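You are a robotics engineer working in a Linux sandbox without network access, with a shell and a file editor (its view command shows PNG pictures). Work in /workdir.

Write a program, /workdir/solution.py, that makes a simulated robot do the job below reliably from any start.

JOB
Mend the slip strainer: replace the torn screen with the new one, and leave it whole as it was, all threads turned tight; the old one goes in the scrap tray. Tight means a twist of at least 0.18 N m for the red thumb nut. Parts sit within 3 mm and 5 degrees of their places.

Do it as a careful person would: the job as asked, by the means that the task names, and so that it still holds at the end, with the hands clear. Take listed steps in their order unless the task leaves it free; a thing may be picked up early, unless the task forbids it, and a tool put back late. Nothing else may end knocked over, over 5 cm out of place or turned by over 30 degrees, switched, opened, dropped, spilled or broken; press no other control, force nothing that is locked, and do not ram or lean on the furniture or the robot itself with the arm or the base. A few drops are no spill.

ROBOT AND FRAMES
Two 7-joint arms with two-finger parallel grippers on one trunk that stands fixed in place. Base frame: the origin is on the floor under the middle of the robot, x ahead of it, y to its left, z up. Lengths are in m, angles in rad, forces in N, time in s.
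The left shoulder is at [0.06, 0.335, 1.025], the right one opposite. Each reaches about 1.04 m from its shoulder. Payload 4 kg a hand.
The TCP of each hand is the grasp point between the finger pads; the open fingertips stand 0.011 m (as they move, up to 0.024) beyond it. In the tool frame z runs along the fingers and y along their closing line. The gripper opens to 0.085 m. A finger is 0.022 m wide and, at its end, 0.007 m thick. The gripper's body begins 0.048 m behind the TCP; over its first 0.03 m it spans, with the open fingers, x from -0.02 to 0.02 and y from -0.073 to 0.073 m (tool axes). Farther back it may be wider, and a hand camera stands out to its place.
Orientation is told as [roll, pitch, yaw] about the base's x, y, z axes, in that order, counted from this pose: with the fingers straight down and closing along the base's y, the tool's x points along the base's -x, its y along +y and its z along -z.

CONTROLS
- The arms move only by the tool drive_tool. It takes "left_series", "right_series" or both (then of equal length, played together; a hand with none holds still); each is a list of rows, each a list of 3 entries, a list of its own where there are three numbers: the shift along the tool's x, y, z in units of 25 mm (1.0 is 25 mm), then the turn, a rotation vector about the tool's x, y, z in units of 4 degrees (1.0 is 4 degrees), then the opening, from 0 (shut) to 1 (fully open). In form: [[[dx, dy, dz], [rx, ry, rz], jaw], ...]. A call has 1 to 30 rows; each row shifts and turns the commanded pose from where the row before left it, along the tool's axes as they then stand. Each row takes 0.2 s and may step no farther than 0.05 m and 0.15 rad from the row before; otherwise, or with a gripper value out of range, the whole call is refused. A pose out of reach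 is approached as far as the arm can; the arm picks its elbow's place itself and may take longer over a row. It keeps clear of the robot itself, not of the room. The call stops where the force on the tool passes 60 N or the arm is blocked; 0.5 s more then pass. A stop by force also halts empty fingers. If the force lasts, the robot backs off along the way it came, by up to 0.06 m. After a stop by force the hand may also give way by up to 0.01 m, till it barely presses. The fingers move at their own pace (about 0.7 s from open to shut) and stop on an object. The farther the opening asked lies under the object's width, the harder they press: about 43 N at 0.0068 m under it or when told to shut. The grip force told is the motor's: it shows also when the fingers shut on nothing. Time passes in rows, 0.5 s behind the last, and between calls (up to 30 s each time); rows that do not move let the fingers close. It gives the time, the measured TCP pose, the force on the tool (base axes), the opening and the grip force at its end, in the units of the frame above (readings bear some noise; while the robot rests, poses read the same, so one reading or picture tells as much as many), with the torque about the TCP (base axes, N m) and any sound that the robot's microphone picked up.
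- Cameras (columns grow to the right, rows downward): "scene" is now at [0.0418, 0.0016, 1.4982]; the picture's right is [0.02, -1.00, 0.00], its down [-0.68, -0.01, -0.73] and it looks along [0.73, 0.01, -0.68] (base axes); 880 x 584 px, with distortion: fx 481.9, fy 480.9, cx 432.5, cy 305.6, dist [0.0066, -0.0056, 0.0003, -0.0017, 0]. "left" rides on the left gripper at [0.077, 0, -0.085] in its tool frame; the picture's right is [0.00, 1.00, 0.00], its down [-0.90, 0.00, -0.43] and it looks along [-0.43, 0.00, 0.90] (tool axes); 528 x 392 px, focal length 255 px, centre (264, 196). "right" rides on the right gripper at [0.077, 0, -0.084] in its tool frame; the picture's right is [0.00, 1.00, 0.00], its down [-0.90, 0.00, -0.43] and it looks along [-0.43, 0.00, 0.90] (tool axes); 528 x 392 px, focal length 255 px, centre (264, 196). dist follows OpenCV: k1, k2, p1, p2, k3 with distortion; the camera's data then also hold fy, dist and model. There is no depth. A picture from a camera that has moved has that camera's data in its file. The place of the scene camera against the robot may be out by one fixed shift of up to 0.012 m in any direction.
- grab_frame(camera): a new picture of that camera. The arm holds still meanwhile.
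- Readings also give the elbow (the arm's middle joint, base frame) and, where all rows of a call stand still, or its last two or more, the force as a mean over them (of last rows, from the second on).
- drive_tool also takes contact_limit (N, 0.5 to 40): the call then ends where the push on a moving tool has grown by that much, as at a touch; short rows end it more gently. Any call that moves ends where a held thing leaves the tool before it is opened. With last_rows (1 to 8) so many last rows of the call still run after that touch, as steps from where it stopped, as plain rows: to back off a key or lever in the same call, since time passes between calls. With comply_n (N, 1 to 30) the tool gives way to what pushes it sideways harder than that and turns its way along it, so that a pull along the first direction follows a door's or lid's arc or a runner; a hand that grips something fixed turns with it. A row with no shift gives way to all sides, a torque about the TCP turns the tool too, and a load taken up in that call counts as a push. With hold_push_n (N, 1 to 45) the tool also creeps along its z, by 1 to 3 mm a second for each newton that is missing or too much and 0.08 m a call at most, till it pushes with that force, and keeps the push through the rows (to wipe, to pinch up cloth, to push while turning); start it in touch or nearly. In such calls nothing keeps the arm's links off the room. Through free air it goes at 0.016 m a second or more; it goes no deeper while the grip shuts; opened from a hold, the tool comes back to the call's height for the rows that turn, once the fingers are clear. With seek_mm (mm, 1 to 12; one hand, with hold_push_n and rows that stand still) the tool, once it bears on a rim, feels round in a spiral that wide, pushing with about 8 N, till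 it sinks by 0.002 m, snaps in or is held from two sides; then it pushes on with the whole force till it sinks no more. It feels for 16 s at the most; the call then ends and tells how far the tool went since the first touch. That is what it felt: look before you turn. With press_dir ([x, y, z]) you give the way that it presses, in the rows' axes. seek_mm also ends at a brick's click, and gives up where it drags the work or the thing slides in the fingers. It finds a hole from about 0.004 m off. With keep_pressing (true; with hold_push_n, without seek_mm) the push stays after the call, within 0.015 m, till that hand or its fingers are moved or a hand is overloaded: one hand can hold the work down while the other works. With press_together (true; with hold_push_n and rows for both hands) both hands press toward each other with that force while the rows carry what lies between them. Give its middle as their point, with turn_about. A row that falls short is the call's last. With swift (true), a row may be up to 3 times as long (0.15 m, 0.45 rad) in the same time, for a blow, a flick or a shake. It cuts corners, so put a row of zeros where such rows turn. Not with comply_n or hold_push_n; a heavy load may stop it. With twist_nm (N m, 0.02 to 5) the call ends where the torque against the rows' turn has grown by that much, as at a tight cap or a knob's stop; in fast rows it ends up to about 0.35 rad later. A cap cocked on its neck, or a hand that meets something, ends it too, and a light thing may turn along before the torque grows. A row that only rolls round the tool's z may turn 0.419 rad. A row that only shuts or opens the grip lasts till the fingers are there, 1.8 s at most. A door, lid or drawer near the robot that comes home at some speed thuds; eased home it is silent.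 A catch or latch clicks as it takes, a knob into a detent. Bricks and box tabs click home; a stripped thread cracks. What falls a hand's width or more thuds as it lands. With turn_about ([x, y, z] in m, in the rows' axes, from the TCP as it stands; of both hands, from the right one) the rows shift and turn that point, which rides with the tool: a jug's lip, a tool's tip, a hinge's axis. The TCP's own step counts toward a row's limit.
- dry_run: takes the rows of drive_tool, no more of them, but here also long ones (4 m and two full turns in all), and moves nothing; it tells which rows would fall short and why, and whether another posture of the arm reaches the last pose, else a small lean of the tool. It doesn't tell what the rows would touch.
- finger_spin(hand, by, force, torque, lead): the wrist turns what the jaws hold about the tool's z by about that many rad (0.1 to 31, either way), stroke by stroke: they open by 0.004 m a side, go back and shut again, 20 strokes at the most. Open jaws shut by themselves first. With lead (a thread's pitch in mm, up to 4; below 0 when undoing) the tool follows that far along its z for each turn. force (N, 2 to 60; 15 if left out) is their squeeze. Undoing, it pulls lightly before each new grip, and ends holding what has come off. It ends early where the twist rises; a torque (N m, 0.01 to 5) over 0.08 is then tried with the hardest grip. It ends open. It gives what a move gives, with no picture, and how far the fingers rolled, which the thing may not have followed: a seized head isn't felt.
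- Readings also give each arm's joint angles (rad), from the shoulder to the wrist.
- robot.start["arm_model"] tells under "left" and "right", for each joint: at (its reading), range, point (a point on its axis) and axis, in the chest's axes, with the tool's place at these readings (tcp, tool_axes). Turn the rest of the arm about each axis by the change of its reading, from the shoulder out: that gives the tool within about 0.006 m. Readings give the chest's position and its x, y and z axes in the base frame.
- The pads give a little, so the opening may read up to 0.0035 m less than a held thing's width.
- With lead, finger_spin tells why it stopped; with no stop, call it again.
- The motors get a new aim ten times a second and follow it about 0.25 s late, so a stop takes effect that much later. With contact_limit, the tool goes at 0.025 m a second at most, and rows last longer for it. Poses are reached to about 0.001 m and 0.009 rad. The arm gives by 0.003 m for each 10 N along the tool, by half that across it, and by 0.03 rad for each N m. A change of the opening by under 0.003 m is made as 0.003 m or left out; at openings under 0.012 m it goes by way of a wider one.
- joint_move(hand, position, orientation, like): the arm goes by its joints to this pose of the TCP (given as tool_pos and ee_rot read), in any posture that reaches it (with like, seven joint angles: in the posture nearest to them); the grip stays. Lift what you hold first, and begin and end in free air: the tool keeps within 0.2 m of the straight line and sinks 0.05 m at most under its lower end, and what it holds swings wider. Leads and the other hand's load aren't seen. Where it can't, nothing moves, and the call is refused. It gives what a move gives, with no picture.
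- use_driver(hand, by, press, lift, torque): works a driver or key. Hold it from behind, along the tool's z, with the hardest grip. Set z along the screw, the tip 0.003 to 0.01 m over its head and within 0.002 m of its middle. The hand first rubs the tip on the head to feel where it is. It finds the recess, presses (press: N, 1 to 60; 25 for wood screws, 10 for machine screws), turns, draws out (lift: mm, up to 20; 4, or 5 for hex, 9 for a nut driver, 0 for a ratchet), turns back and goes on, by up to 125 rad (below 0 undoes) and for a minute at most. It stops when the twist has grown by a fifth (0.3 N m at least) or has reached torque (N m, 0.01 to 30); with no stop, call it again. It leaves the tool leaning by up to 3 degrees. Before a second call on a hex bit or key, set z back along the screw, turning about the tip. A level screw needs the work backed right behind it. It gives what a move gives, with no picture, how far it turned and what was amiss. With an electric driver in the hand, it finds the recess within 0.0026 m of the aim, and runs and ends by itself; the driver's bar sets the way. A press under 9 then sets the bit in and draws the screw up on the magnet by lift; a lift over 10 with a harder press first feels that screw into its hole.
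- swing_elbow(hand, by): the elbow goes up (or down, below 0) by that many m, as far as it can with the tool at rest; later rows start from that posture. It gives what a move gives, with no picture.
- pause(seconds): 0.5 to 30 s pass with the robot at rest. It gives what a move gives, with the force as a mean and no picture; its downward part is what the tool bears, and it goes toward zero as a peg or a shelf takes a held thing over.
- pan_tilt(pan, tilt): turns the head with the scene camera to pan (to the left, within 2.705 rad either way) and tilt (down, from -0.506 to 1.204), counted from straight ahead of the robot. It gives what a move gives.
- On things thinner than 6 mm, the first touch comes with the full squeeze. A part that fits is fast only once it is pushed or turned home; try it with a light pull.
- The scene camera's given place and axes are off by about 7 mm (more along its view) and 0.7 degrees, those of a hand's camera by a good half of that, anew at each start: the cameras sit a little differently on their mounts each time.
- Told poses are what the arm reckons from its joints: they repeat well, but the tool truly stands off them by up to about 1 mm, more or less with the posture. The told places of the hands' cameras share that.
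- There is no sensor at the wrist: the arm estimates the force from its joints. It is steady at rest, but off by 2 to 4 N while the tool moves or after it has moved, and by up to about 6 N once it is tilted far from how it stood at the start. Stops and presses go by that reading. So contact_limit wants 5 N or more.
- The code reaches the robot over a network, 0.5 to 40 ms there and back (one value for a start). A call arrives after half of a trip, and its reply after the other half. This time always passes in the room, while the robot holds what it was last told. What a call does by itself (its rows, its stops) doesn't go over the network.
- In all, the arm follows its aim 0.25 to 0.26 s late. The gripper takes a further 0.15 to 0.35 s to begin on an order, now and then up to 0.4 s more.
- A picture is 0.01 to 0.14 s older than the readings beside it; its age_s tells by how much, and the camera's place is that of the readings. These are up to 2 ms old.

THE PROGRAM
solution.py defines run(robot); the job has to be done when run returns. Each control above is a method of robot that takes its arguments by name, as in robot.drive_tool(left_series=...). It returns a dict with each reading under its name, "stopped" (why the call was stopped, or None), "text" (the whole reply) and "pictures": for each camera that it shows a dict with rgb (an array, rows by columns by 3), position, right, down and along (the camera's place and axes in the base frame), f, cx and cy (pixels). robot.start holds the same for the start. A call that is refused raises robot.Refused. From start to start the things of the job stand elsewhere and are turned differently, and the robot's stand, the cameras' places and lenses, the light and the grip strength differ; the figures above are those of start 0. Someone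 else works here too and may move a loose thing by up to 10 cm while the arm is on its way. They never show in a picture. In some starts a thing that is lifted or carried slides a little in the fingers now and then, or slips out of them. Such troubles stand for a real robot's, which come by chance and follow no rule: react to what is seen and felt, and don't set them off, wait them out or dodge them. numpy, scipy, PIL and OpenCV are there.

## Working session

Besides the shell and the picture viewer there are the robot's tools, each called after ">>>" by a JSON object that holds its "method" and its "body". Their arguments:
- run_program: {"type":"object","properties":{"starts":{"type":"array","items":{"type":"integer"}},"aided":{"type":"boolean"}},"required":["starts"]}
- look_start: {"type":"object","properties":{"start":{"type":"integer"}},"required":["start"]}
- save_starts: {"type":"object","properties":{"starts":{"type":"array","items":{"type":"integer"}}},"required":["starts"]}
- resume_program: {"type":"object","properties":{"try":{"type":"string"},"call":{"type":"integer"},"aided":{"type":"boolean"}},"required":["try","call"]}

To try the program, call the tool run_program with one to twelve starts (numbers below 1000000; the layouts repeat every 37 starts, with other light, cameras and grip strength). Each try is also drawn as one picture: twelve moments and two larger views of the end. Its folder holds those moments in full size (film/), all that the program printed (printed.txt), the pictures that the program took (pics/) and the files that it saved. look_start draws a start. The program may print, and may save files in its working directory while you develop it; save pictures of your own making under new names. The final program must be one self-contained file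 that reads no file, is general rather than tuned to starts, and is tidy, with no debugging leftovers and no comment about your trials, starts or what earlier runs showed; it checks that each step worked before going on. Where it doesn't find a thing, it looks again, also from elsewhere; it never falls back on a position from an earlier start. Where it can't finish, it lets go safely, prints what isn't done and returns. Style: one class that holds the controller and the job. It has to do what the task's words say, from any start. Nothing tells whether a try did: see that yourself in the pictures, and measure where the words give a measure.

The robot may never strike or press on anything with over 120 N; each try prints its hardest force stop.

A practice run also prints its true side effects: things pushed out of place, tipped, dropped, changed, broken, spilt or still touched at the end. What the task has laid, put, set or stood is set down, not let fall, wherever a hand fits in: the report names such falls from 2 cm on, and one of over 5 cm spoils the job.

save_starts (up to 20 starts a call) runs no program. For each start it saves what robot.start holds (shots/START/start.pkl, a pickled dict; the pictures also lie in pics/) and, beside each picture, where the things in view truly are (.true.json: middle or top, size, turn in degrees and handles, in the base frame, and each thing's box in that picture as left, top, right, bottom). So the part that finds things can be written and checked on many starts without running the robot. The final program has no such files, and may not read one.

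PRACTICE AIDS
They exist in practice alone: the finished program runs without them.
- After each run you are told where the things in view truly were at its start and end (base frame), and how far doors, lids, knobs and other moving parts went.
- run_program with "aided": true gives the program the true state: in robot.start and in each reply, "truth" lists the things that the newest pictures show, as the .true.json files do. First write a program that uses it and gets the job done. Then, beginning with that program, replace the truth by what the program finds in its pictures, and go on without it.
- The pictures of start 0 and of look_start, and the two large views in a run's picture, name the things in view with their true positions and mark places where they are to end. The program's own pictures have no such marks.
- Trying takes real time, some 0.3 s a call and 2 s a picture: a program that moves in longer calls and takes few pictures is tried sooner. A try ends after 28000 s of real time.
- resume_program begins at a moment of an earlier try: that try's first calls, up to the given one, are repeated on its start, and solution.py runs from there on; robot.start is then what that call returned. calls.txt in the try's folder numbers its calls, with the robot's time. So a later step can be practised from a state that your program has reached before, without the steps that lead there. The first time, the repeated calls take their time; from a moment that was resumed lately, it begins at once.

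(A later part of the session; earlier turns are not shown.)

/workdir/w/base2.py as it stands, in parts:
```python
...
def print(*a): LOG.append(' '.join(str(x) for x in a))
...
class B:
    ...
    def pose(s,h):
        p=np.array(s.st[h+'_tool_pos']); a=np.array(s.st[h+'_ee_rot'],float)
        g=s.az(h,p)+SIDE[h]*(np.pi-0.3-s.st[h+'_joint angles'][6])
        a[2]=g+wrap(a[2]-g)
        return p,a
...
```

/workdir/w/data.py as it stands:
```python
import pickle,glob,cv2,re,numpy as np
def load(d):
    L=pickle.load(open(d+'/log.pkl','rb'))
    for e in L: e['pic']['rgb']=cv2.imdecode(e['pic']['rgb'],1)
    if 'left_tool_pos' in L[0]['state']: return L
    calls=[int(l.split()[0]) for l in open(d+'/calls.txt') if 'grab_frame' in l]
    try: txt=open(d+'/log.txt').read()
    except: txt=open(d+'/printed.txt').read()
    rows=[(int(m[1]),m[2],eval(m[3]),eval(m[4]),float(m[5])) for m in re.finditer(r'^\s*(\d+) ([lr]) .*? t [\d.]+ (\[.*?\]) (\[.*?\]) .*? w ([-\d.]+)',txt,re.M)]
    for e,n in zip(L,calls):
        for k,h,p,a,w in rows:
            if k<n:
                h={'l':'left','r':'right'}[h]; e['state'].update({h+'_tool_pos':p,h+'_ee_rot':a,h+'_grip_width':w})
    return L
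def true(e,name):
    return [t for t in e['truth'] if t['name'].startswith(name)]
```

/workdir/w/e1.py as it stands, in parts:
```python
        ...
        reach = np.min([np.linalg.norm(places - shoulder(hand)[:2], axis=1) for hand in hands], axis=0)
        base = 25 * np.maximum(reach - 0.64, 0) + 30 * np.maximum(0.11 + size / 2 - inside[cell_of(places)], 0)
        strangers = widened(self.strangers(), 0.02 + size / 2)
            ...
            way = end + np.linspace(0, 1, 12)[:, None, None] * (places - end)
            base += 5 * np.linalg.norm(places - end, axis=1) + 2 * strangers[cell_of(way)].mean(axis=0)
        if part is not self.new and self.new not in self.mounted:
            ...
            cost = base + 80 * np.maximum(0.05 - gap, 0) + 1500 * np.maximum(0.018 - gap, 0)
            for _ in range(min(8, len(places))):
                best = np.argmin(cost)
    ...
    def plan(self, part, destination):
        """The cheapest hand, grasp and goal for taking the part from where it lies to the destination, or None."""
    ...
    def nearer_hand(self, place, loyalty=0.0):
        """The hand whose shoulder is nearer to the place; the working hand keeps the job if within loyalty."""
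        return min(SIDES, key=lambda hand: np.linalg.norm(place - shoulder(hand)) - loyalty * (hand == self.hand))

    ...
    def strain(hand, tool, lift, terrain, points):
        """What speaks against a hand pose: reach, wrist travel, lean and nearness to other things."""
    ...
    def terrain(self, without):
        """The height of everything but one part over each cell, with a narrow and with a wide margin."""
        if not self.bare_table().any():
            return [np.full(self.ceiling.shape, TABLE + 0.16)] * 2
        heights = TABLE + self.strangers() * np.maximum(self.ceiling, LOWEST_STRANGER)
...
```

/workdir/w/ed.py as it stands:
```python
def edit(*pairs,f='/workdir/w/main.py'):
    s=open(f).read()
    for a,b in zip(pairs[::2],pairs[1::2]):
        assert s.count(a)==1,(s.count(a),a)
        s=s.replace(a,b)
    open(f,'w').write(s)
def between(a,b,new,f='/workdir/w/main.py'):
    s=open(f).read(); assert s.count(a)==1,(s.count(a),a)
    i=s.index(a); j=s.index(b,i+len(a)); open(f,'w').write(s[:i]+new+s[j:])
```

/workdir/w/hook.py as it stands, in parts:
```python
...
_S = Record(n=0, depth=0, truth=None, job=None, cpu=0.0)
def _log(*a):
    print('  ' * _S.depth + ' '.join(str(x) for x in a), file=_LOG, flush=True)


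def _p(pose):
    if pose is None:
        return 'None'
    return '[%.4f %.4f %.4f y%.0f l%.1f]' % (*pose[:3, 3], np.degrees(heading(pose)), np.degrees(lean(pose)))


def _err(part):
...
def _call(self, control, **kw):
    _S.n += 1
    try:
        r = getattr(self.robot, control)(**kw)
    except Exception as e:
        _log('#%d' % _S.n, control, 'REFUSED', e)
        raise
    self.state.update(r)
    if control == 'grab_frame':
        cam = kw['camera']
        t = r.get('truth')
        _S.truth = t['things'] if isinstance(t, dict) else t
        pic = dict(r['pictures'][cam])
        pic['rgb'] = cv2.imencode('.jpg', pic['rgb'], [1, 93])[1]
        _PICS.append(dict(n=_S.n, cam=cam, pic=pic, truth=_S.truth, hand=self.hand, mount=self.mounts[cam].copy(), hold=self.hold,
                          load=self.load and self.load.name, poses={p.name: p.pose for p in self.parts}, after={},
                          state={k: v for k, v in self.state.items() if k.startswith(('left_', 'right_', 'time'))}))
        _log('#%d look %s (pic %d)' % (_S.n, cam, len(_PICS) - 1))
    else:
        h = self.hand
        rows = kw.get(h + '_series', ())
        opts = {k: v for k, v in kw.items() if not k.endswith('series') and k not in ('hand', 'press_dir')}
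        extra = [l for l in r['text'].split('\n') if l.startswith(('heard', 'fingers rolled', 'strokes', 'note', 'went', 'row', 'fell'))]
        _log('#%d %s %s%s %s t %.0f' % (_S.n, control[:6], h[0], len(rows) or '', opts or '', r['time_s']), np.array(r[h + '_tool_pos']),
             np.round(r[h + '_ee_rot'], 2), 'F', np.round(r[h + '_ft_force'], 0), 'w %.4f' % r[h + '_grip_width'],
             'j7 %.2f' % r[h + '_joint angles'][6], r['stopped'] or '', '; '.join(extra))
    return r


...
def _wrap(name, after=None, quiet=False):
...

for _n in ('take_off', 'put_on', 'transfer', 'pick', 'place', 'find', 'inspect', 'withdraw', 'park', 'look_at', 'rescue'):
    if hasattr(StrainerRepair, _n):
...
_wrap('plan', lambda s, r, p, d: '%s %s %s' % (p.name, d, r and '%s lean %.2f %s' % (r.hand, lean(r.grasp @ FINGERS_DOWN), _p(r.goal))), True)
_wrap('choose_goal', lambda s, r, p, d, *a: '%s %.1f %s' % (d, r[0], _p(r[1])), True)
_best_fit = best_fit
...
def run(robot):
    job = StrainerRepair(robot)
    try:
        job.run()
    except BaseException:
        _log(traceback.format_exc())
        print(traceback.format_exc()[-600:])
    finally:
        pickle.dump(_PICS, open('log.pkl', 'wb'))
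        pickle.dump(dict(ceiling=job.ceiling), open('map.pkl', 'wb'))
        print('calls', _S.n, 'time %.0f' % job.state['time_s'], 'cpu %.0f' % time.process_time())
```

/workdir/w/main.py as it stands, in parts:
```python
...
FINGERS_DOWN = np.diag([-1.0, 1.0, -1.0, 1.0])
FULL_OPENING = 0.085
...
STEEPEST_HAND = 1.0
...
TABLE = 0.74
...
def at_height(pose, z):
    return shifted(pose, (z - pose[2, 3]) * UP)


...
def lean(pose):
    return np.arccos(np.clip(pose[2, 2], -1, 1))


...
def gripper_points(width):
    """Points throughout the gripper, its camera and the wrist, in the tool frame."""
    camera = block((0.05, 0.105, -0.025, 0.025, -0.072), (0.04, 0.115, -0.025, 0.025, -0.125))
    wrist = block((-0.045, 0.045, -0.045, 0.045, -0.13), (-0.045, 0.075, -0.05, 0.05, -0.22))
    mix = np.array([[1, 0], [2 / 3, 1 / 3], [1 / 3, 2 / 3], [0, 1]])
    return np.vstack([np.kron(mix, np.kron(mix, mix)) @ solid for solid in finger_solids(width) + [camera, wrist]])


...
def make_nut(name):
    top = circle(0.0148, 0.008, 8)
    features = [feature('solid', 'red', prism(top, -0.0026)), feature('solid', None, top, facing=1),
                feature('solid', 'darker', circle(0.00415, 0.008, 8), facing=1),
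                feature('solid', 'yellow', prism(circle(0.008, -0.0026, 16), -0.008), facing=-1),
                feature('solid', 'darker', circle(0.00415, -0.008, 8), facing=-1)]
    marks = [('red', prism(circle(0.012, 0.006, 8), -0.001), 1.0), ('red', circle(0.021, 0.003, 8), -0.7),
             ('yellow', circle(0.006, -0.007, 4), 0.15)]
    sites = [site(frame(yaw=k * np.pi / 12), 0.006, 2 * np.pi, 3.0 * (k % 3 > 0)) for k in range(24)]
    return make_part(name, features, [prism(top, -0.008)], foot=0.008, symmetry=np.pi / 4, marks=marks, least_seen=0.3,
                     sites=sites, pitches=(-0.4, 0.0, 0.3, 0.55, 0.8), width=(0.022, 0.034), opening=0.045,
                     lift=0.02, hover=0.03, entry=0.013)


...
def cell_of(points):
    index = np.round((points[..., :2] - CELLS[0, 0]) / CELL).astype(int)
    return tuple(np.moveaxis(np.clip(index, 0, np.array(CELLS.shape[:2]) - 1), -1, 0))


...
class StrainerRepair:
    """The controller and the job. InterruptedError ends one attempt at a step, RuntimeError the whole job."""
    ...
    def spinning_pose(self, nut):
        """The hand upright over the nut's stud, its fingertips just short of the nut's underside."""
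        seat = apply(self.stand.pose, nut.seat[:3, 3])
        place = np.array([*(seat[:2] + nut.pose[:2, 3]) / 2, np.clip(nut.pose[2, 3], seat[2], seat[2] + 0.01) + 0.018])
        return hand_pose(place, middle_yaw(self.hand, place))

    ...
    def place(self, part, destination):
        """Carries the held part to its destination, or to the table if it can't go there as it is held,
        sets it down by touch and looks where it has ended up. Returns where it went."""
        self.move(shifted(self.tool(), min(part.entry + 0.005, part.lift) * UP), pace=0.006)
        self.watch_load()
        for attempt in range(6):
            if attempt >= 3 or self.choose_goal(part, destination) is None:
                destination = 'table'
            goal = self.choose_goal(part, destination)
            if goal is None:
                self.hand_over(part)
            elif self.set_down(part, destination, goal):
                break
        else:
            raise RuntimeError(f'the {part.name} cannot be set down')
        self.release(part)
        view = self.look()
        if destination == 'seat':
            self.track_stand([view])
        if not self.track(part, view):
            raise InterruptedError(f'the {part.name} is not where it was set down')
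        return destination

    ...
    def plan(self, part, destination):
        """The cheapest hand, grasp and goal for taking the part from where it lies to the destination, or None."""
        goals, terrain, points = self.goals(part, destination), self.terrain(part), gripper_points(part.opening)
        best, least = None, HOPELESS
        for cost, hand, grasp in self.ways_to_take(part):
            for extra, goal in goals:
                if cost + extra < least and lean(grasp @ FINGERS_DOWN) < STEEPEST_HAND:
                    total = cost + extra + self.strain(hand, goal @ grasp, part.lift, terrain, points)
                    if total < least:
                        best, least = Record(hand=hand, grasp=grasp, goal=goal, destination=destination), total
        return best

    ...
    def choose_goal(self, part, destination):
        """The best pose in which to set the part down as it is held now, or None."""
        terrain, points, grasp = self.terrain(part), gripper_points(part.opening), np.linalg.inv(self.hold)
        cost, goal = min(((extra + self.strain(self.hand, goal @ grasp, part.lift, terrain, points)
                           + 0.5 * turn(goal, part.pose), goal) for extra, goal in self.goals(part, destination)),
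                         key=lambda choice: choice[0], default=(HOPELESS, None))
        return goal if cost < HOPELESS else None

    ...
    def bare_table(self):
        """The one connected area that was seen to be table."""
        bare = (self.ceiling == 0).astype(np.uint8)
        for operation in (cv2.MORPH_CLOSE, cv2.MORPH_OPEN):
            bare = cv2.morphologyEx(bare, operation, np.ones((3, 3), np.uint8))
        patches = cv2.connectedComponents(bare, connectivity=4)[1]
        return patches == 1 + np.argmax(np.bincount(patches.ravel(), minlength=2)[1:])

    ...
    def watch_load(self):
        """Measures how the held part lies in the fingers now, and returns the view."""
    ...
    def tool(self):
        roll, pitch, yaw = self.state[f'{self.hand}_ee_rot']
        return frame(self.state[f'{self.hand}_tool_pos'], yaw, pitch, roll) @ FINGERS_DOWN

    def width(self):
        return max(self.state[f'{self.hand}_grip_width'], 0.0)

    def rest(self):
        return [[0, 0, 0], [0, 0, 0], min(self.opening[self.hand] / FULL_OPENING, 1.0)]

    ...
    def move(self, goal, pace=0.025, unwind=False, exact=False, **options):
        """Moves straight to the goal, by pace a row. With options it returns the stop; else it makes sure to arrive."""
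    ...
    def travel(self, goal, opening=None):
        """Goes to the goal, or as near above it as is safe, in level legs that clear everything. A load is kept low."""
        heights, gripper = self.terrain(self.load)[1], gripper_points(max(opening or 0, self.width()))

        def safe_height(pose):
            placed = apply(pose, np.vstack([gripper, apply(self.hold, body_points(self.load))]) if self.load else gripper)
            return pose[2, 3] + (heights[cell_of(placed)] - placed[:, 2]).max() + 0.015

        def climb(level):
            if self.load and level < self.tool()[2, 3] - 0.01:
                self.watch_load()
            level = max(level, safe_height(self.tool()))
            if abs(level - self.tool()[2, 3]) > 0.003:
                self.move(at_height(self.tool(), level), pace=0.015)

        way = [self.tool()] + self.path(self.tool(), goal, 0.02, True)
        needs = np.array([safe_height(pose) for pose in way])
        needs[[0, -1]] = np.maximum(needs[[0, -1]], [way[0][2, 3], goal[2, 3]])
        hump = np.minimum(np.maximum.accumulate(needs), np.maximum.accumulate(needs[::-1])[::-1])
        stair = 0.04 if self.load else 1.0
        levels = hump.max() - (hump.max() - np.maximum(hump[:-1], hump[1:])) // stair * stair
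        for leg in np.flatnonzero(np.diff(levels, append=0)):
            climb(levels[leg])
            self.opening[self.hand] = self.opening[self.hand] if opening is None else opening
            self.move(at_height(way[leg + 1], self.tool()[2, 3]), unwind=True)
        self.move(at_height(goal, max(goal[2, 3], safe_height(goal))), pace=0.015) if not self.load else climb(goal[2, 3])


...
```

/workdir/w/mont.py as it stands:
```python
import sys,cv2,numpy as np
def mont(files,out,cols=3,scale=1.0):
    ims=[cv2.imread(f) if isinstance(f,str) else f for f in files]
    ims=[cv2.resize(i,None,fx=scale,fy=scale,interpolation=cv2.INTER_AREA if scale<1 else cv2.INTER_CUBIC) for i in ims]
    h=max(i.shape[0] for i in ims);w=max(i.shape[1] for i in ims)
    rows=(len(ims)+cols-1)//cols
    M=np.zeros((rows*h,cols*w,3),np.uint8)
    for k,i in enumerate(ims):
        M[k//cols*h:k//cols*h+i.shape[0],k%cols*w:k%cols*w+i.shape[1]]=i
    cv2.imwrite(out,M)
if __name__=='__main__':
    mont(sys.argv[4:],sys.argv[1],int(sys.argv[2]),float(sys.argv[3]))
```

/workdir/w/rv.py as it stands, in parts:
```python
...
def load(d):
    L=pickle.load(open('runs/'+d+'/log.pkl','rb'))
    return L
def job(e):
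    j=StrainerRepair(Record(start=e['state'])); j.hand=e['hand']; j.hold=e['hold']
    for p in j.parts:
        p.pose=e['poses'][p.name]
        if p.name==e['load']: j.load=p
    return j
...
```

```bash
cd /workdir/w && cat > e2.py <<'E'
from ed import *
edit('least_seen=0.3,','least_seen=0.35,',
'''            if attempt >= 3 or self.choose_goal(part, destination) is None:
                destination = 'table'
            goal = self.choose_goal(part, destination)
            if goal is None:
''','''            goal = self.choose_goal(part, destination) if attempt < 3 else None
            if goal is None:
                destination, goal = 'table', self.choose_goal(part, 'table')
            if goal is None:
''',
'''            for extra, goal in goals:
                if cost + extra < least and lean(grasp @ FINGERS_DOWN) < STEEPEST_HAND:
''','''            for extra, goal in goals if lean(grasp @ FINGERS_DOWN) < STEEPEST_HAND else ():
                if cost + extra < least:
''',
'''        def climb(level):
            if self.load and level < self.tool()[2, 3] - 0.01:
                self.watch_load()
            level = max(level, safe_height(self.tool()))
            if abs(level - self.tool()[2, 3]) > 0.003:
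                self.move(at_height(self.tool(), level), pace=0.015)
''','''        def climb(pose, level):
            if self.load and level < self.tool()[2, 3] - 0.01:
                self.watch_load()
            level = max(level, safe_height(pose))
            if abs(level - self.tool()[2, 3]) > 0.003:
                self.move(at_height(pose, level), pace=0.015)
''',
'''            climb(levels[leg])
            self.opening[self.hand] = self.opening[self.hand] if opening is None else opening
''','''            climb(self.tool(), levels[leg])
            self.opening[self.hand] = opening or self.opening[self.hand]
''',
'''        self.move(at_height(goal, max(goal[2, 3], safe_height(goal))), pace=0.015) if not self.load else climb(goal[2, 3])
''','''        climb(goal, goal[2, 3])
''')
H='/workdir/w/hook.py'
edit("'park', 'look_at', 'rescue')","'park', 'look_at', 'hand_over')",
"""_wrap('choose_goal', lambda s, r, p, d, *a: '%s %.1f %s' % (d, r[0], _p(r[1])), True)""",
"""_wrap('choose_goal', lambda s, r, p, d, *a: '%s %s' % (d, _p(r)), True)
_wrap('plan_handover', lambda s, r, p: r and '%s lean %.2f' % (r.hand, lean(r.grasp @ FINGERS_DOWN)), True)
_wrap('examine', lambda s, r, p, *a: '%s %s %s %s' % (p.name, r, _p(p.pose), _err(p)))
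_inner_rec = StrainerRepair.recognise


def _rec(self, views, part, place, extent):
    _PICS[-1]['examine'] = dict(part=part.name, place=place, extent=extent, count=len(views))
    return _inner_rec(self, views, part, place, extent)


StrainerRepair.recognise = _rec
DROPS = None
_S.fuse, _S.rng, _S.armed = None, None, False
_inner_transfer = StrainerRepair.transfer


def _transfer(self, part, destination):
    if DROPS and _S.rng.random() < DROPS.get(part.name.split()[-1], 0):
        _S.fuse = int(_S.rng.integers(6, 45))
    return _inner_transfer(self, part, destination)


StrainerRepair.transfer = _transfer""",
"""    _S.n += 1
    try:""","""    _S.n += 1
    if control == 'drive_tool' and self.load and _S.fuse is not None and 'contact_limit' not in kw:
        rows = kw[self.hand + '_series']
        if _S.fuse < len(rows):
            k = _S.fuse
            jaw = (self.width() + 0.012) / FULL_OPENING
            rows = [[r[0], r[1], jaw if i >= k else r[2]] for i, r in enumerate(rows[:min(k + 5, 22)])]
            rows += [[[0, 0, 0], [0, 0, 0], jaw]] * 3 + [self.rest()] * 5
            kw[self.hand + '_series'] = rows
            _S.fuse = None
            _log('DROP', self.load.name)
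        else:
            _S.fuse -= len(rows)
    try:""",
"""    job = StrainerRepair(robot)
    try:""","""    job = StrainerRepair(robot)
    _S.rng = np.random.default_rng(int(robot.start['pictures']['scene']['rgb'].sum()) % 100000)
    try:""",f=H)
E
python3 e2.py && cat > build.sh <<'E'
#!/bin/bash
cd /workdir
if [ "$1" = final ]; then cp w/main.py solution.py; else cat w/main.py w/hook.py > solution.py; [ -n "$1" ] && cat "$1" >> solution.py; fi
python3 -c "import solution" && rm -f log.txt && echo built
E
echo "DROPS = {'nut': 1.0, 'bridge': 1.0, 'screen': 1.0}" > drops.py; cd .. && w/build.sh w/drops.py; cat w/t10.py
```

```text
built
import sys,time,glob; sys.path.insert(0,'w')
from data import *; from mont import mont; import main as M; from main import *
np.set_printoptions(suppress=True,precision=3)
class Off(StrainerRepair):
    def move(s,*a,**k): pass
    def travel(s,*a,**k): pass
    def call(s,*a,**k): pass
    def look(s,camera=None):
        c=camera or s.hand; e=s.Q[c].pop(0); s.state.update(e['state'])
        return make_view(e['pic'],s.mounts[c],[apply(s.tool(),x) for x in finger_solids(s.width())] if c in SIDES else ())
    def find(s,part): print('FIND',part.name); part.pose=frame(true(s.L[0],part.name[:3])[0]['centre'])
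def mapim(j):
    h=j.terrain(None)[0]-TABLE; im=cv2.applyColorMap(np.clip(h/0.28*255,0,255).astype(np.uint8),cv2.COLORMAP_JET); im[(h<=0)&j.bare_table()]=(90,140,90); im[(h<=0)&~j.bare_table()]=60
    return cv2.resize(im[::-1,::-1][10:150,50:250],None,fx=2.3,fy=2.3,interpolation=cv2.INTER_NEAREST)
if __name__=='__main__':
  ims=[]
  for d in sorted(glob.glob('runs/006_*')):
    L=load(d); j=Off(Record(start={})); j.L=L; j.Q={c:[e for e in L if e['cam']==c and e['tag'] in('cal','scene')] for c in('left','right','scene')}
    t=time.time()
    try: j.survey()
    except RuntimeError as e: print(d,e); continue
    def err(p,n):
        t=[t for e in L for t in true(e,n)][0]; return np.round((p.pose[:2,3]-t.get('centre',t.get('top'))[:2])*1000,1).tolist()
    out=[d[-7:],'%.0fs'%(time.time()-t),'stand',err(j.stand,'str'),'new',err(j.new,'new'),'tray',err(j.tray,'mend'),'|']; t=time.time()
    for part,dest in [(j.nuts[0],'table'),(j.nuts[1],'table'),(j.bridge,'table'),(j.torn,'tray'),(j.new,'seat'),(j.bridge,'seat'),(j.nuts[1],'seat'),(j.nuts[0],'seat')]:
        if part in j.nuts and dest=='table': h,g=j.nearer_hand(part.pose[:3,3]),part.grasps[0]
        else:
            p=j.plan(part,dest)
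            if p is None: out.append('NONE '+part.name); continue
            h,g=p.hand,p.grasp
        j.hand=h; c2,goal=j.choose_goal(part,dest,h,g); part.pose=goal
        out.append('%s%.1f/%.2f'%(h[0],c2,lean(g@FINGERS_DOWN)))
        if part in j.mounted: j.mounted.remove(part)
        if dest=='seat': j.mounted.append(part)
        if part is j.torn: ims.append(mapim(j))
    print(*out,'%.0fs'%(time.time()-t))
  mont(ims,'w/a.png',4,1)
```

```bash
cd /workdir && cat > w/t13.py <<'E'
import glob,time
from rv import *
def mapim(j):
    h=j.terrain(None)[0]-TABLE; im=cv2.applyColorMap(np.clip(h/0.28*255,0,255).astype(np.uint8),cv2.COLORMAP_JET); im[(h<=0)&j.bare_table()]=(90,140,90); im[(h<=0)&~j.bare_table()]=60
    return cv2.resize(im[::-1,::-1][10:150,50:250],None,fx=2,fy=2,interpolation=cv2.INTER_NEAREST)
ims=[]
for d in sorted(glob.glob('runs/'+sys.argv[1])):
    L=load(d[5:]); e=next(e for e in L if all(p is not None for p in e['poses'].values())); j=job(e); j.load=None
    j.ceiling=pickle.load(open(d+'/map.pkl','rb'))['ceiling']; out=[d[-9:]]; t=time.time()
    for part,dest in [(j.nuts[0],'table'),(j.nuts[1],'table'),(j.bridge,'table'),(j.torn,'tray'),(j.new,'seat'),(j.bridge,'seat'),(j.nuts[1],'seat'),(j.nuts[0],'seat')]:
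        if part in j.nuts and dest=='table':
            j.hand=h=j.nearer_hand(part.pose[:3,3]); g=np.linalg.inv(part.pose)@j.spinning_pose(part)
        else:
            p=j.plan(part,dest)
            if p is None: out.append('NONE '+part.name); continue
            h,g=p.hand,p.grasp
        j.hand=h; j.hold=np.linalg.inv(g); goal=j.choose_goal(part,dest); T=j.terrain(part); P=gripper_points(part.opening)
        out.append('%s%.1f+%.1f/%.2f/%.0fcm'%(h[0],j.strain(h,part.pose@g,part.lift,T,P),j.strain(h,goal@g,part.lift,T,P),lean(g@FINGERS_DOWN),100*np.linalg.norm((goal-part.pose)[:2,3]))); part.pose=goal
        if part in j.mounted: j.mounted.remove(part)
        if dest=='seat': j.mounted.append(part)
        if part is j.torn: ims.append(mapim(j))
    print(*out,'%.0fs'%(time.time()-t))
mont(ims,'w/a.png',4,1)
E
python3 w/t13.py '009_*'
```

```text
start1001 l0.6+0.3/0.00/9cm l0.6+0.0/0.00/17cm l1.5+0.1/0.00/19cm r0.9+1.1/0.30/28cm l0.9+0.9/0.30/18cm l0.1+1.5/0.00/19cm l0.1+0.3/0.00/17cm l0.4+0.4/0.00/9cm 3s
start1003 l0.6+0.8/0.00/12cm r0.6+0.5/0.00/11cm l1.3+0.0/0.00/22cm r0.0+0.6/0.00/26cm l0.6+0.2/0.00/24cm l0.0+1.3/0.00/22cm r0.9+0.4/0.00/11cm l0.8+0.3/0.00/12cm 3s
start1004 l0.6+0.2/0.00/30cm r0.6+0.1/0.00/27cm l1.4+1.8/0.00/17cm r0.0+0.5/0.00/26cm l0.9+0.9/0.30/25cm l1.8+1.4/0.00/17cm r0.0+0.4/0.00/27cm l1.8+0.3/0.00/30cm 3s
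start1005 l0.6+0.1/0.00/11cm r0.6+0.1/0.00/10cm r1.5+0.1/0.00/18cm r0.0+0.6/0.00/32cm l0.9+0.9/0.30/16cm r0.1+1.5/0.00/18cm r0.1+0.3/0.00/10cm l0.5+0.5/0.00/11cm 3s
start1006 l0.6+1.7/0.00/9cm r0.6+0.3/0.00/12cm l1.3+0.3/0.00/26cm r0.0+0.5/0.00/22cm l0.0+0.0/0.00/21cm l0.3+1.3/0.00/26cm r0.5+0.3/0.00/12cm r1.2+1.1/0.30/9cm 3s
start1007 r0.6+0.8/0.00/17cm l0.6+0.3/0.00/12cm l2.4+0.7/0.25/19cm r0.1+0.6/0.00/25cm l0.8+0.2/0.00/25cm l0.7+2.4/0.25/19cm l0.6+0.4/0.00/12cm r0.9+0.4/0.00/17cm 3s
start1008 l0.6+0.4/0.00/9cm l0.6+0.0/0.00/11cm l2.0+0.9/0.25/18cm r1.2+0.6/0.00/31cm l0.5+0.2/0.00/20cm l0.9+2.0/0.25/18cm l0.0+0.2/0.00/11cm l1.0+0.4/0.00/9cm 3s
start1009 l0.6+0.1/0.00/11cm r0.6+0.3/0.00/11cm r1.9+0.7/0.25/19cm r0.0+0.6/0.00/31cm l0.0+0.0/0.00/22cm r0.7+1.9/0.25/19cm r0.5+0.3/0.00/11cm l0.7+0.3/0.00/11cm 3s
start1010 l0.6+0.0/0.00/11cm l0.6+0.2/0.00/10cm l1.5+0.0/0.00/20cm r0.5+0.6/0.00/27cm l0.9+0.9/0.30/19cm l0.0+1.5/0.00/20cm l0.3+0.3/0.00/10cm l0.3+0.3/0.00/11cm 3s
start1011 l0.6+1.8/0.00/8cm r0.6+0.2/0.00/11cm l1.8+0.7/0.25/21cm r0.0+0.6/0.00/25cm l1.5+1.5/0.45/18cm l0.7+1.8/0.25/21cm r0.6+0.4/0.00/11cm l1.8+0.2/0.00/8cm 4s
start1012 l0.6+0.1/0.00/26cm l0.6+0.7/0.00/11cm l3.0+1.7/0.45/24cm r0.5+0.6/0.00/29cm l0.9+0.9/0.30/17cm l1.7+3.0/0.45/24cm l0.9+0.4/0.00/11cm l0.0+0.2/0.00/26cm 4s
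start1013 r0.6+0.0/0.00/13cm l2.7+0.2/0.00/23cm r1.9+0.7/0.25/18cm r0.0+0.5/0.00/23cm l0.0+1.4/0.00/22cm r0.7+1.9/0.25/18cm r0.9+1.1/0.30/23cm r1.8+0.5/0.00/13cm 3s
```

View /workdir/w/a.png

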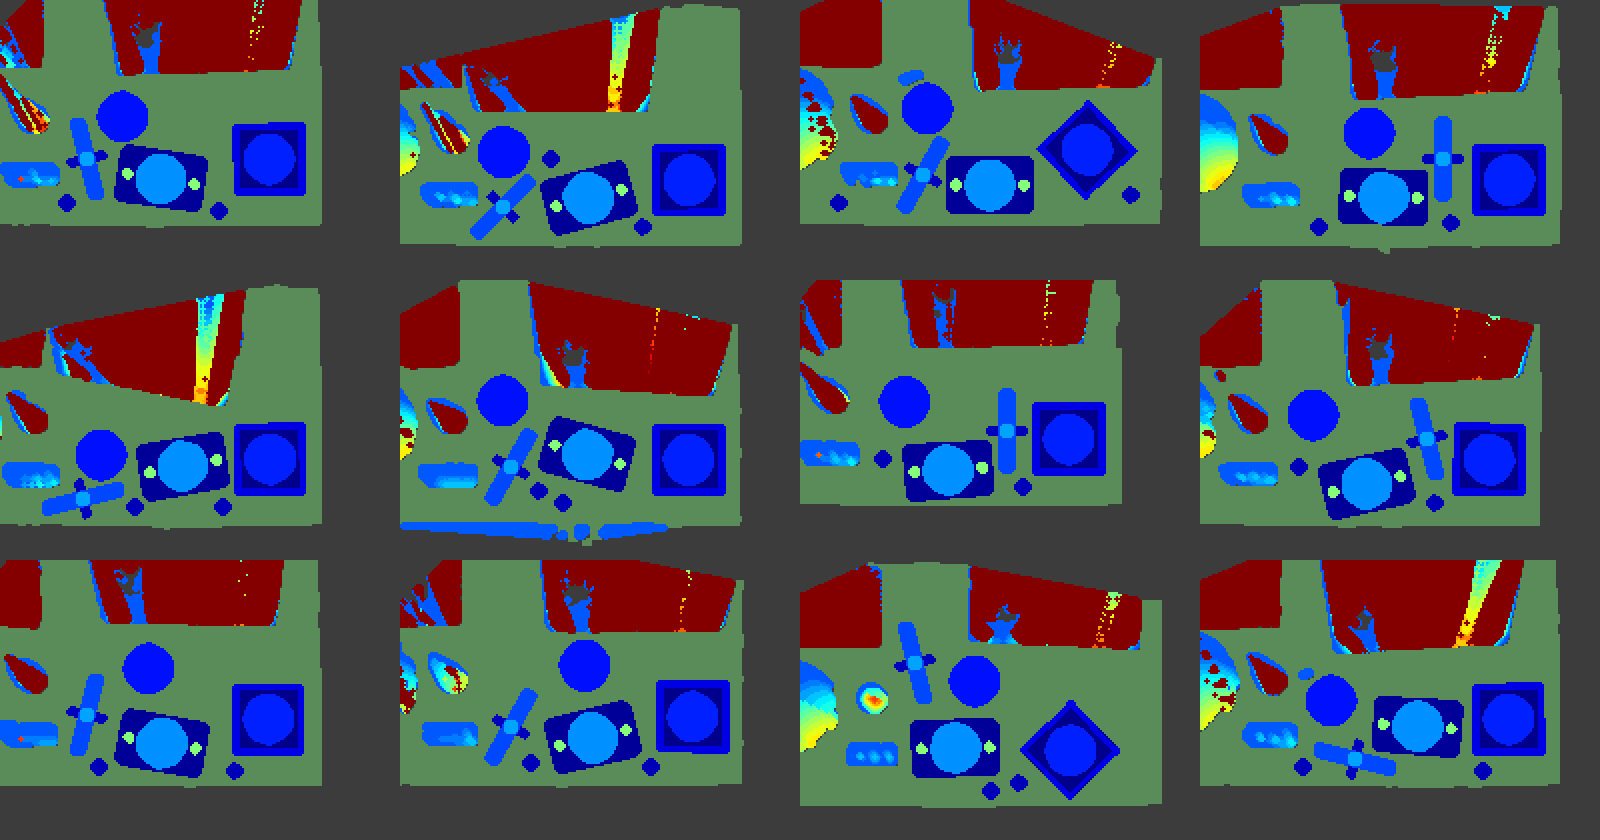

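```bash
cd /workdir/w && python3 - <<'E'
from ed import *
edit("base = 25 * np.maximum(reach - 0.64, 0) + 30 * np.maximum(0.11 + size / 2 - inside[cell_of(places)], 0)",
"base = 25 * np.maximum(reach - 0.66, 0) + 800 * np.maximum(0.13 + size / 4 - inside[cell_of(places)], 0) ** 2")
E
cd .. && python3 w/t13.py '009_*' && w/build.sh w/drops.py
```

```text
start1001 l0.6+1.9/0.00/6cm l0.6+0.2/0.00/15cm l1.5+0.1/0.00/19cm r0.9+1.1/0.30/28cm l0.9+0.9/0.30/18cm l0.1+1.5/0.00/19cm l0.5+0.4/0.00/15cm l1.9+0.3/0.00/6cm 3s
start1003 l0.6+0.6/0.00/11cm r0.6+2.1/0.00/8cm l1.3+1.1/0.00/17cm r0.0+0.6/0.00/26cm l0.7+0.2/0.00/24cm l1.1+1.3/0.00/17cm r2.7+1.3/0.30/8cm l0.8+0.3/0.00/11cm 3s
start1004 l0.6+3.5/0.00/18cm r0.6+0.1/0.00/27cm l1.4+1.8/0.00/17cm r0.0+0.5/0.00/26cm l0.9+0.9/0.30/25cm l1.8+1.4/0.00/17cm r0.0+0.4/0.00/27cm l2.7+1.1/0.30/18cm 3s
start1005 l0.6+0.9/0.00/25cm r0.6+0.0/0.00/12cm l1.4+0.1/0.00/18cm r0.0+0.6/0.00/32cm l0.9+0.9/0.30/16cm l0.1+1.4/0.00/18cm r0.0+0.2/0.00/12cm l0.9+0.3/0.00/25cm 3sTraceback (most recent call last):
  File "/workdir/w/t13.py", line 18, in <module>
    out.append('%s%.1f+%.1f/%.2f/%.0fcm'%(h[0],j.strain(h,part.pose@g,part.lift,T,P),j.strain(h,goal@g,part.lift,T,P),lean(g@FINGERS_DOWN),100*np.linalg.norm((goal-part.pose)[:2,3]))); part.pose=goal
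                                                                                                ~~~~^~
ValueError: matmul: Input operand 0 does not have enough dimensions (has 0, gufunc core with signature (n?,k),(k,m?)->(n?,m?) requires 1)
```

View /workdir/w/a.png

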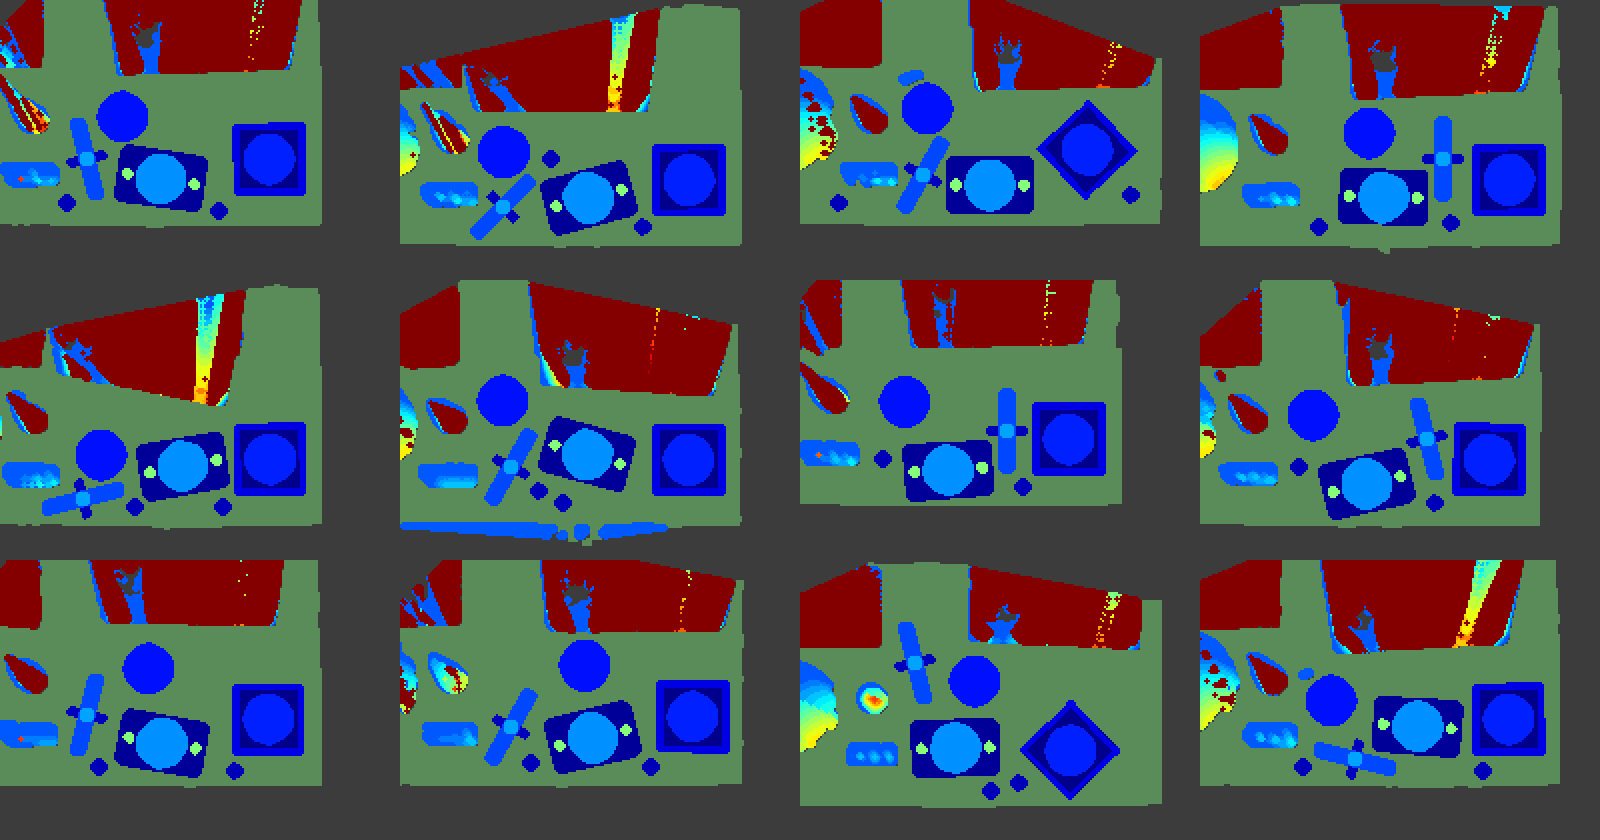

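```bash
cd /workdir/w && python3 - <<'E'
from ed import *
edit("for _ in range(min(8, len(places))):","for _ in range(min(20, len(places))):",
"base = 25 * np.maximum(reach - 0.66, 0) + 800 * np.maximum(0.13 + size / 4 - inside[cell_of(places)], 0) ** 2",
"base = 30 * np.maximum(reach - 0.66, 0) + 600 * np.maximum(0.13 + size / 4 - inside[cell_of(places)], 0) ** 2")
E
cd .. && python3 w/t13.py '009_*' && w/build.sh w/drops.py
```

```text
start1001 l0.6+1.9/0.00/6cm l0.6+0.2/0.00/15cm l1.5+0.1/0.00/19cm r0.9+1.1/0.30/28cm l0.9+0.9/0.30/18cm l0.1+1.5/0.00/19cm l0.5+0.4/0.00/15cm l2.4+0.4/0.00/6cm 2s
start1003 l0.6+1.3/0.00/14cm r0.6+2.1/0.00/8cm l1.3+0.0/0.00/22cm r0.0+0.6/0.00/26cm l0.6+0.2/0.00/24cm l0.0+1.3/0.00/22cm r2.7+1.3/0.30/8cm l1.4+0.4/0.00/14cm 2s
start1004 l0.6+0.2/0.00/30cm r0.6+0.1/0.00/27cm l1.4+1.8/0.00/17cm r0.0+0.5/0.00/26cm l0.9+0.9/0.30/25cm l1.8+1.4/0.00/17cm r0.0+0.4/0.00/27cm l1.8+0.3/0.00/30cm 2s
start1005 l0.6+0.0/0.00/26cm r0.6+0.8/0.00/15cm r1.5+0.1/0.00/18cm r0.0+0.6/0.00/32cm l0.9+0.9/0.30/16cm r0.1+1.5/0.00/18cm r0.8+0.3/0.00/15cm l0.1+0.3/0.00/26cm 3s
start1006 l0.6+2.3/0.00/24cm r0.6+0.8/0.00/11cm l1.3+0.3/0.00/26cm r0.0+0.5/0.00/22cm l0.0+0.0/0.00/21cm l0.3+1.3/0.00/26cm l0.9+1.1/0.30/11cm l2.3+0.4/0.00/24cm 2s
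start1007 r0.6+0.8/0.00/15cm l0.6+0.4/0.00/14cm l2.4+0.7/0.25/21cm r0.1+0.6/0.00/25cm l0.8+0.2/0.00/25cm l0.7+2.4/0.25/21cm l1.4+0.3/0.00/14cm r1.4+0.4/0.00/15cm 2s
start1008 l0.6+0.4/0.00/9cm l0.6+0.8/0.00/29cm l2.0+0.9/0.25/18cm r1.2+0.6/0.00/31cm l0.5+0.2/0.00/20cm l0.9+2.0/0.25/18cm l0.8+0.2/0.00/29cm l1.0+0.4/0.00/9cm 2s
start1009 l0.6+0.0/0.00/12cm r0.6+1.9/0.00/9cm r1.9+0.7/0.25/19cm r0.0+0.6/0.00/31cm l0.0+0.0/0.00/22cm r0.7+1.9/0.25/19cm l0.2+0.4/0.00/9cm l0.0+0.2/0.00/12cm 2s
start1010 l0.6+2.0/0.00/6cm l0.6+0.3/0.00/16cm l1.5+0.1/0.00/20cm r0.5+0.6/0.00/27cm l0.9+0.9/0.30/19cm l0.1+1.5/0.00/20cm l1.6+0.4/0.00/16cm r4.1+2.7/0.40/6cm 2s
start1011 l0.6+0.1/0.00/18cm r0.6+0.3/0.00/10cm l1.8+0.9/0.25/21cm r0.0+0.6/0.00/25cm l1.5+1.5/0.45/18cm l0.9+1.8/0.25/21cm r1.1+0.4/0.00/10cm l0.1+0.4/0.00/18cm 2s
start1012 l0.6+0.1/0.00/26cm l0.6+2.2/0.00/23cm l3.0+1.5/0.45/22cm r0.5+0.6/0.00/29cm l0.9+0.9/0.30/17cm l1.5+3.0/0.45/22cm l2.8+1.3/0.30/23cm l0.0+0.2/0.00/26cm 3s
start1013 r0.6+0.4/0.00/10cm l2.7+0.1/0.00/30cm r1.9+0.7/0.25/20cm r0.0+0.5/0.00/23cm l0.0+1.4/0.00/22cm r0.7+1.9/0.25/20cm l1.1+1.3/0.30/30cm r0.4+0.3/0.00/10cm 2s
built
```

View /workdir/w/a.png

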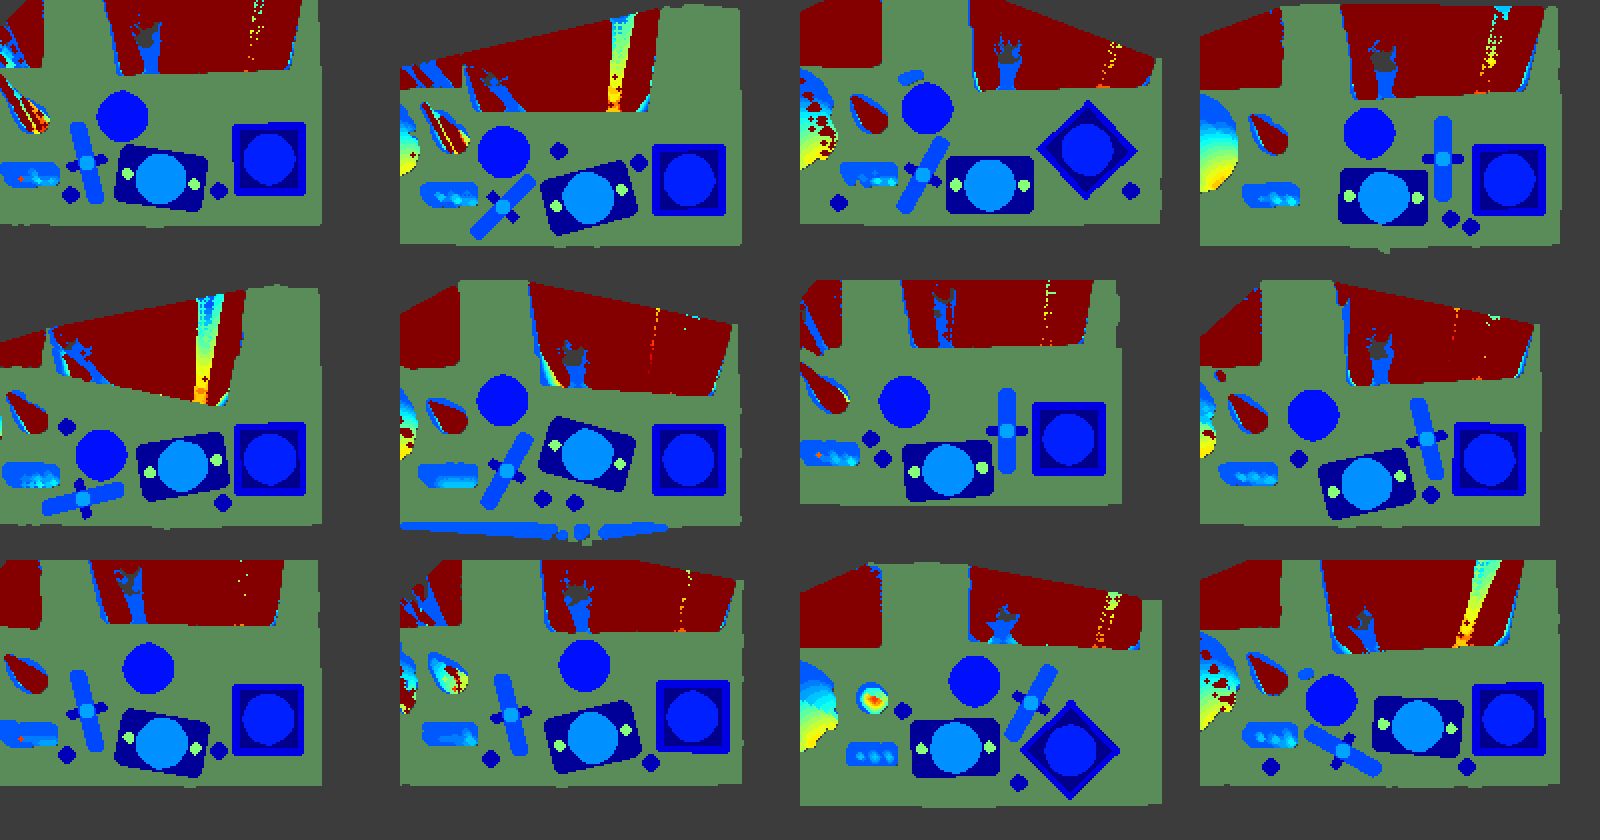

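```bash
cd /workdir/w && python3 - <<'E'
from ed import *
edit("+ 600 * np.maximum(0.13","+ 300 * np.maximum(0.13","base += 5 * np.linalg.norm(places - end","base += 8 * np.linalg.norm(places - end")
E
cd .. && python3 w/t13.py '009_*' && w/build.sh w/drops.py
```

```text
start1001 l0.6+1.9/0.00/6cm l0.6+0.0/0.00/17cm l1.5+0.1/0.00/19cm r0.9+1.1/0.30/28cm l0.9+0.9/0.30/18cm l0.1+1.5/0.00/19cm l0.1+0.3/0.00/17cm l2.4+0.4/0.00/6cm 2s
start1003 l0.6+1.3/0.00/14cm r0.6+0.5/0.00/11cm l1.3+0.0/0.00/22cm r0.0+0.6/0.00/26cm l0.6+0.2/0.00/24cm l0.0+1.3/0.00/22cm r0.9+0.4/0.00/11cm l1.4+0.4/0.00/14cm 2s
start1004 l0.6+0.2/0.00/20cm r0.6+0.1/0.00/27cm l1.4+1.8/0.00/17cm r0.0+0.5/0.00/26cm l0.9+0.9/0.30/25cm l1.8+1.4/0.00/17cm r0.0+0.4/0.00/27cm l2.7+0.3/0.00/20cm 2s
start1005 l0.6+0.1/0.00/11cm r0.6+0.1/0.00/10cm r1.5+0.1/0.00/18cm r0.0+0.6/0.00/32cm l0.9+0.9/0.30/16cm r0.1+1.5/0.00/18cm r0.1+0.3/0.00/10cm l0.5+0.5/0.00/11cm 2s
start1006 l0.6+0.8/0.00/11cm r0.6+0.3/0.00/12cm l1.3+0.3/0.00/26cm r0.0+0.5/0.00/22cm l0.0+0.0/0.00/21cm l0.3+1.3/0.00/26cm r0.5+0.3/0.00/12cm l0.8+0.3/0.00/11cm 2s
start1007 r0.6+1.8/0.00/10cm l0.6+0.4/0.00/14cm l2.4+0.7/0.25/21cm r0.1+0.6/0.00/25cm l0.8+0.2/0.00/25cm l0.7+2.4/0.25/21cm l1.4+0.3/0.00/14cm r2.1+0.4/0.00/10cm 2s
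start1008 l0.6+0.4/0.00/9cm l0.6+0.0/0.00/11cm l2.0+0.9/0.25/18cm r1.2+0.6/0.00/31cm l0.5+0.2/0.00/20cm l0.9+2.0/0.25/18cm l0.0+0.2/0.00/11cm l1.0+0.4/0.00/9cm 2s
start1009 l0.6+0.1/0.00/10cm r0.6+0.4/0.00/10cm r1.9+0.7/0.25/19cm r0.0+0.6/0.00/31cm l0.0+0.0/0.00/22cm r0.7+1.9/0.25/19cm l0.0+0.2/0.00/10cm l0.7+0.3/0.00/10cm 2s
start1010 l0.6+0.1/0.00/11cm l0.6+0.0/0.00/19cm l1.5+0.0/0.00/20cm r0.5+0.6/0.00/27cm l0.9+0.9/0.30/19cm l0.0+1.5/0.00/20cm l0.1+0.3/0.00/19cm l0.1+0.2/0.00/11cm 2s
start1011 l0.6+0.0/0.00/11cm r0.6+0.2/0.00/11cm l1.8+0.7/0.25/21cm r0.0+0.6/0.00/25cm l1.5+1.5/0.45/18cm l0.7+1.8/0.25/21cm r0.6+0.4/0.00/11cm l0.0+0.2/0.00/11cm 2s
start1012 l0.6+0.1/0.00/11cm l0.6+0.0/0.00/12cm l1.4+3.7/0.00/17cm r0.5+0.6/0.00/29cm l0.9+0.9/0.30/17cm l3.7+1.4/0.00/17cm l0.0+0.2/0.00/12cm l1.0+0.4/0.00/11cm 3s
start1013 r0.6+0.0/0.00/13cm l2.7+0.2/0.00/21cm r1.9+0.7/0.25/17cm r0.0+0.5/0.00/23cm l0.0+1.4/0.00/22cm r0.7+1.9/0.25/17cm r0.9+1.1/0.30/21cm r1.8+0.5/0.00/13cm 2s
built
```

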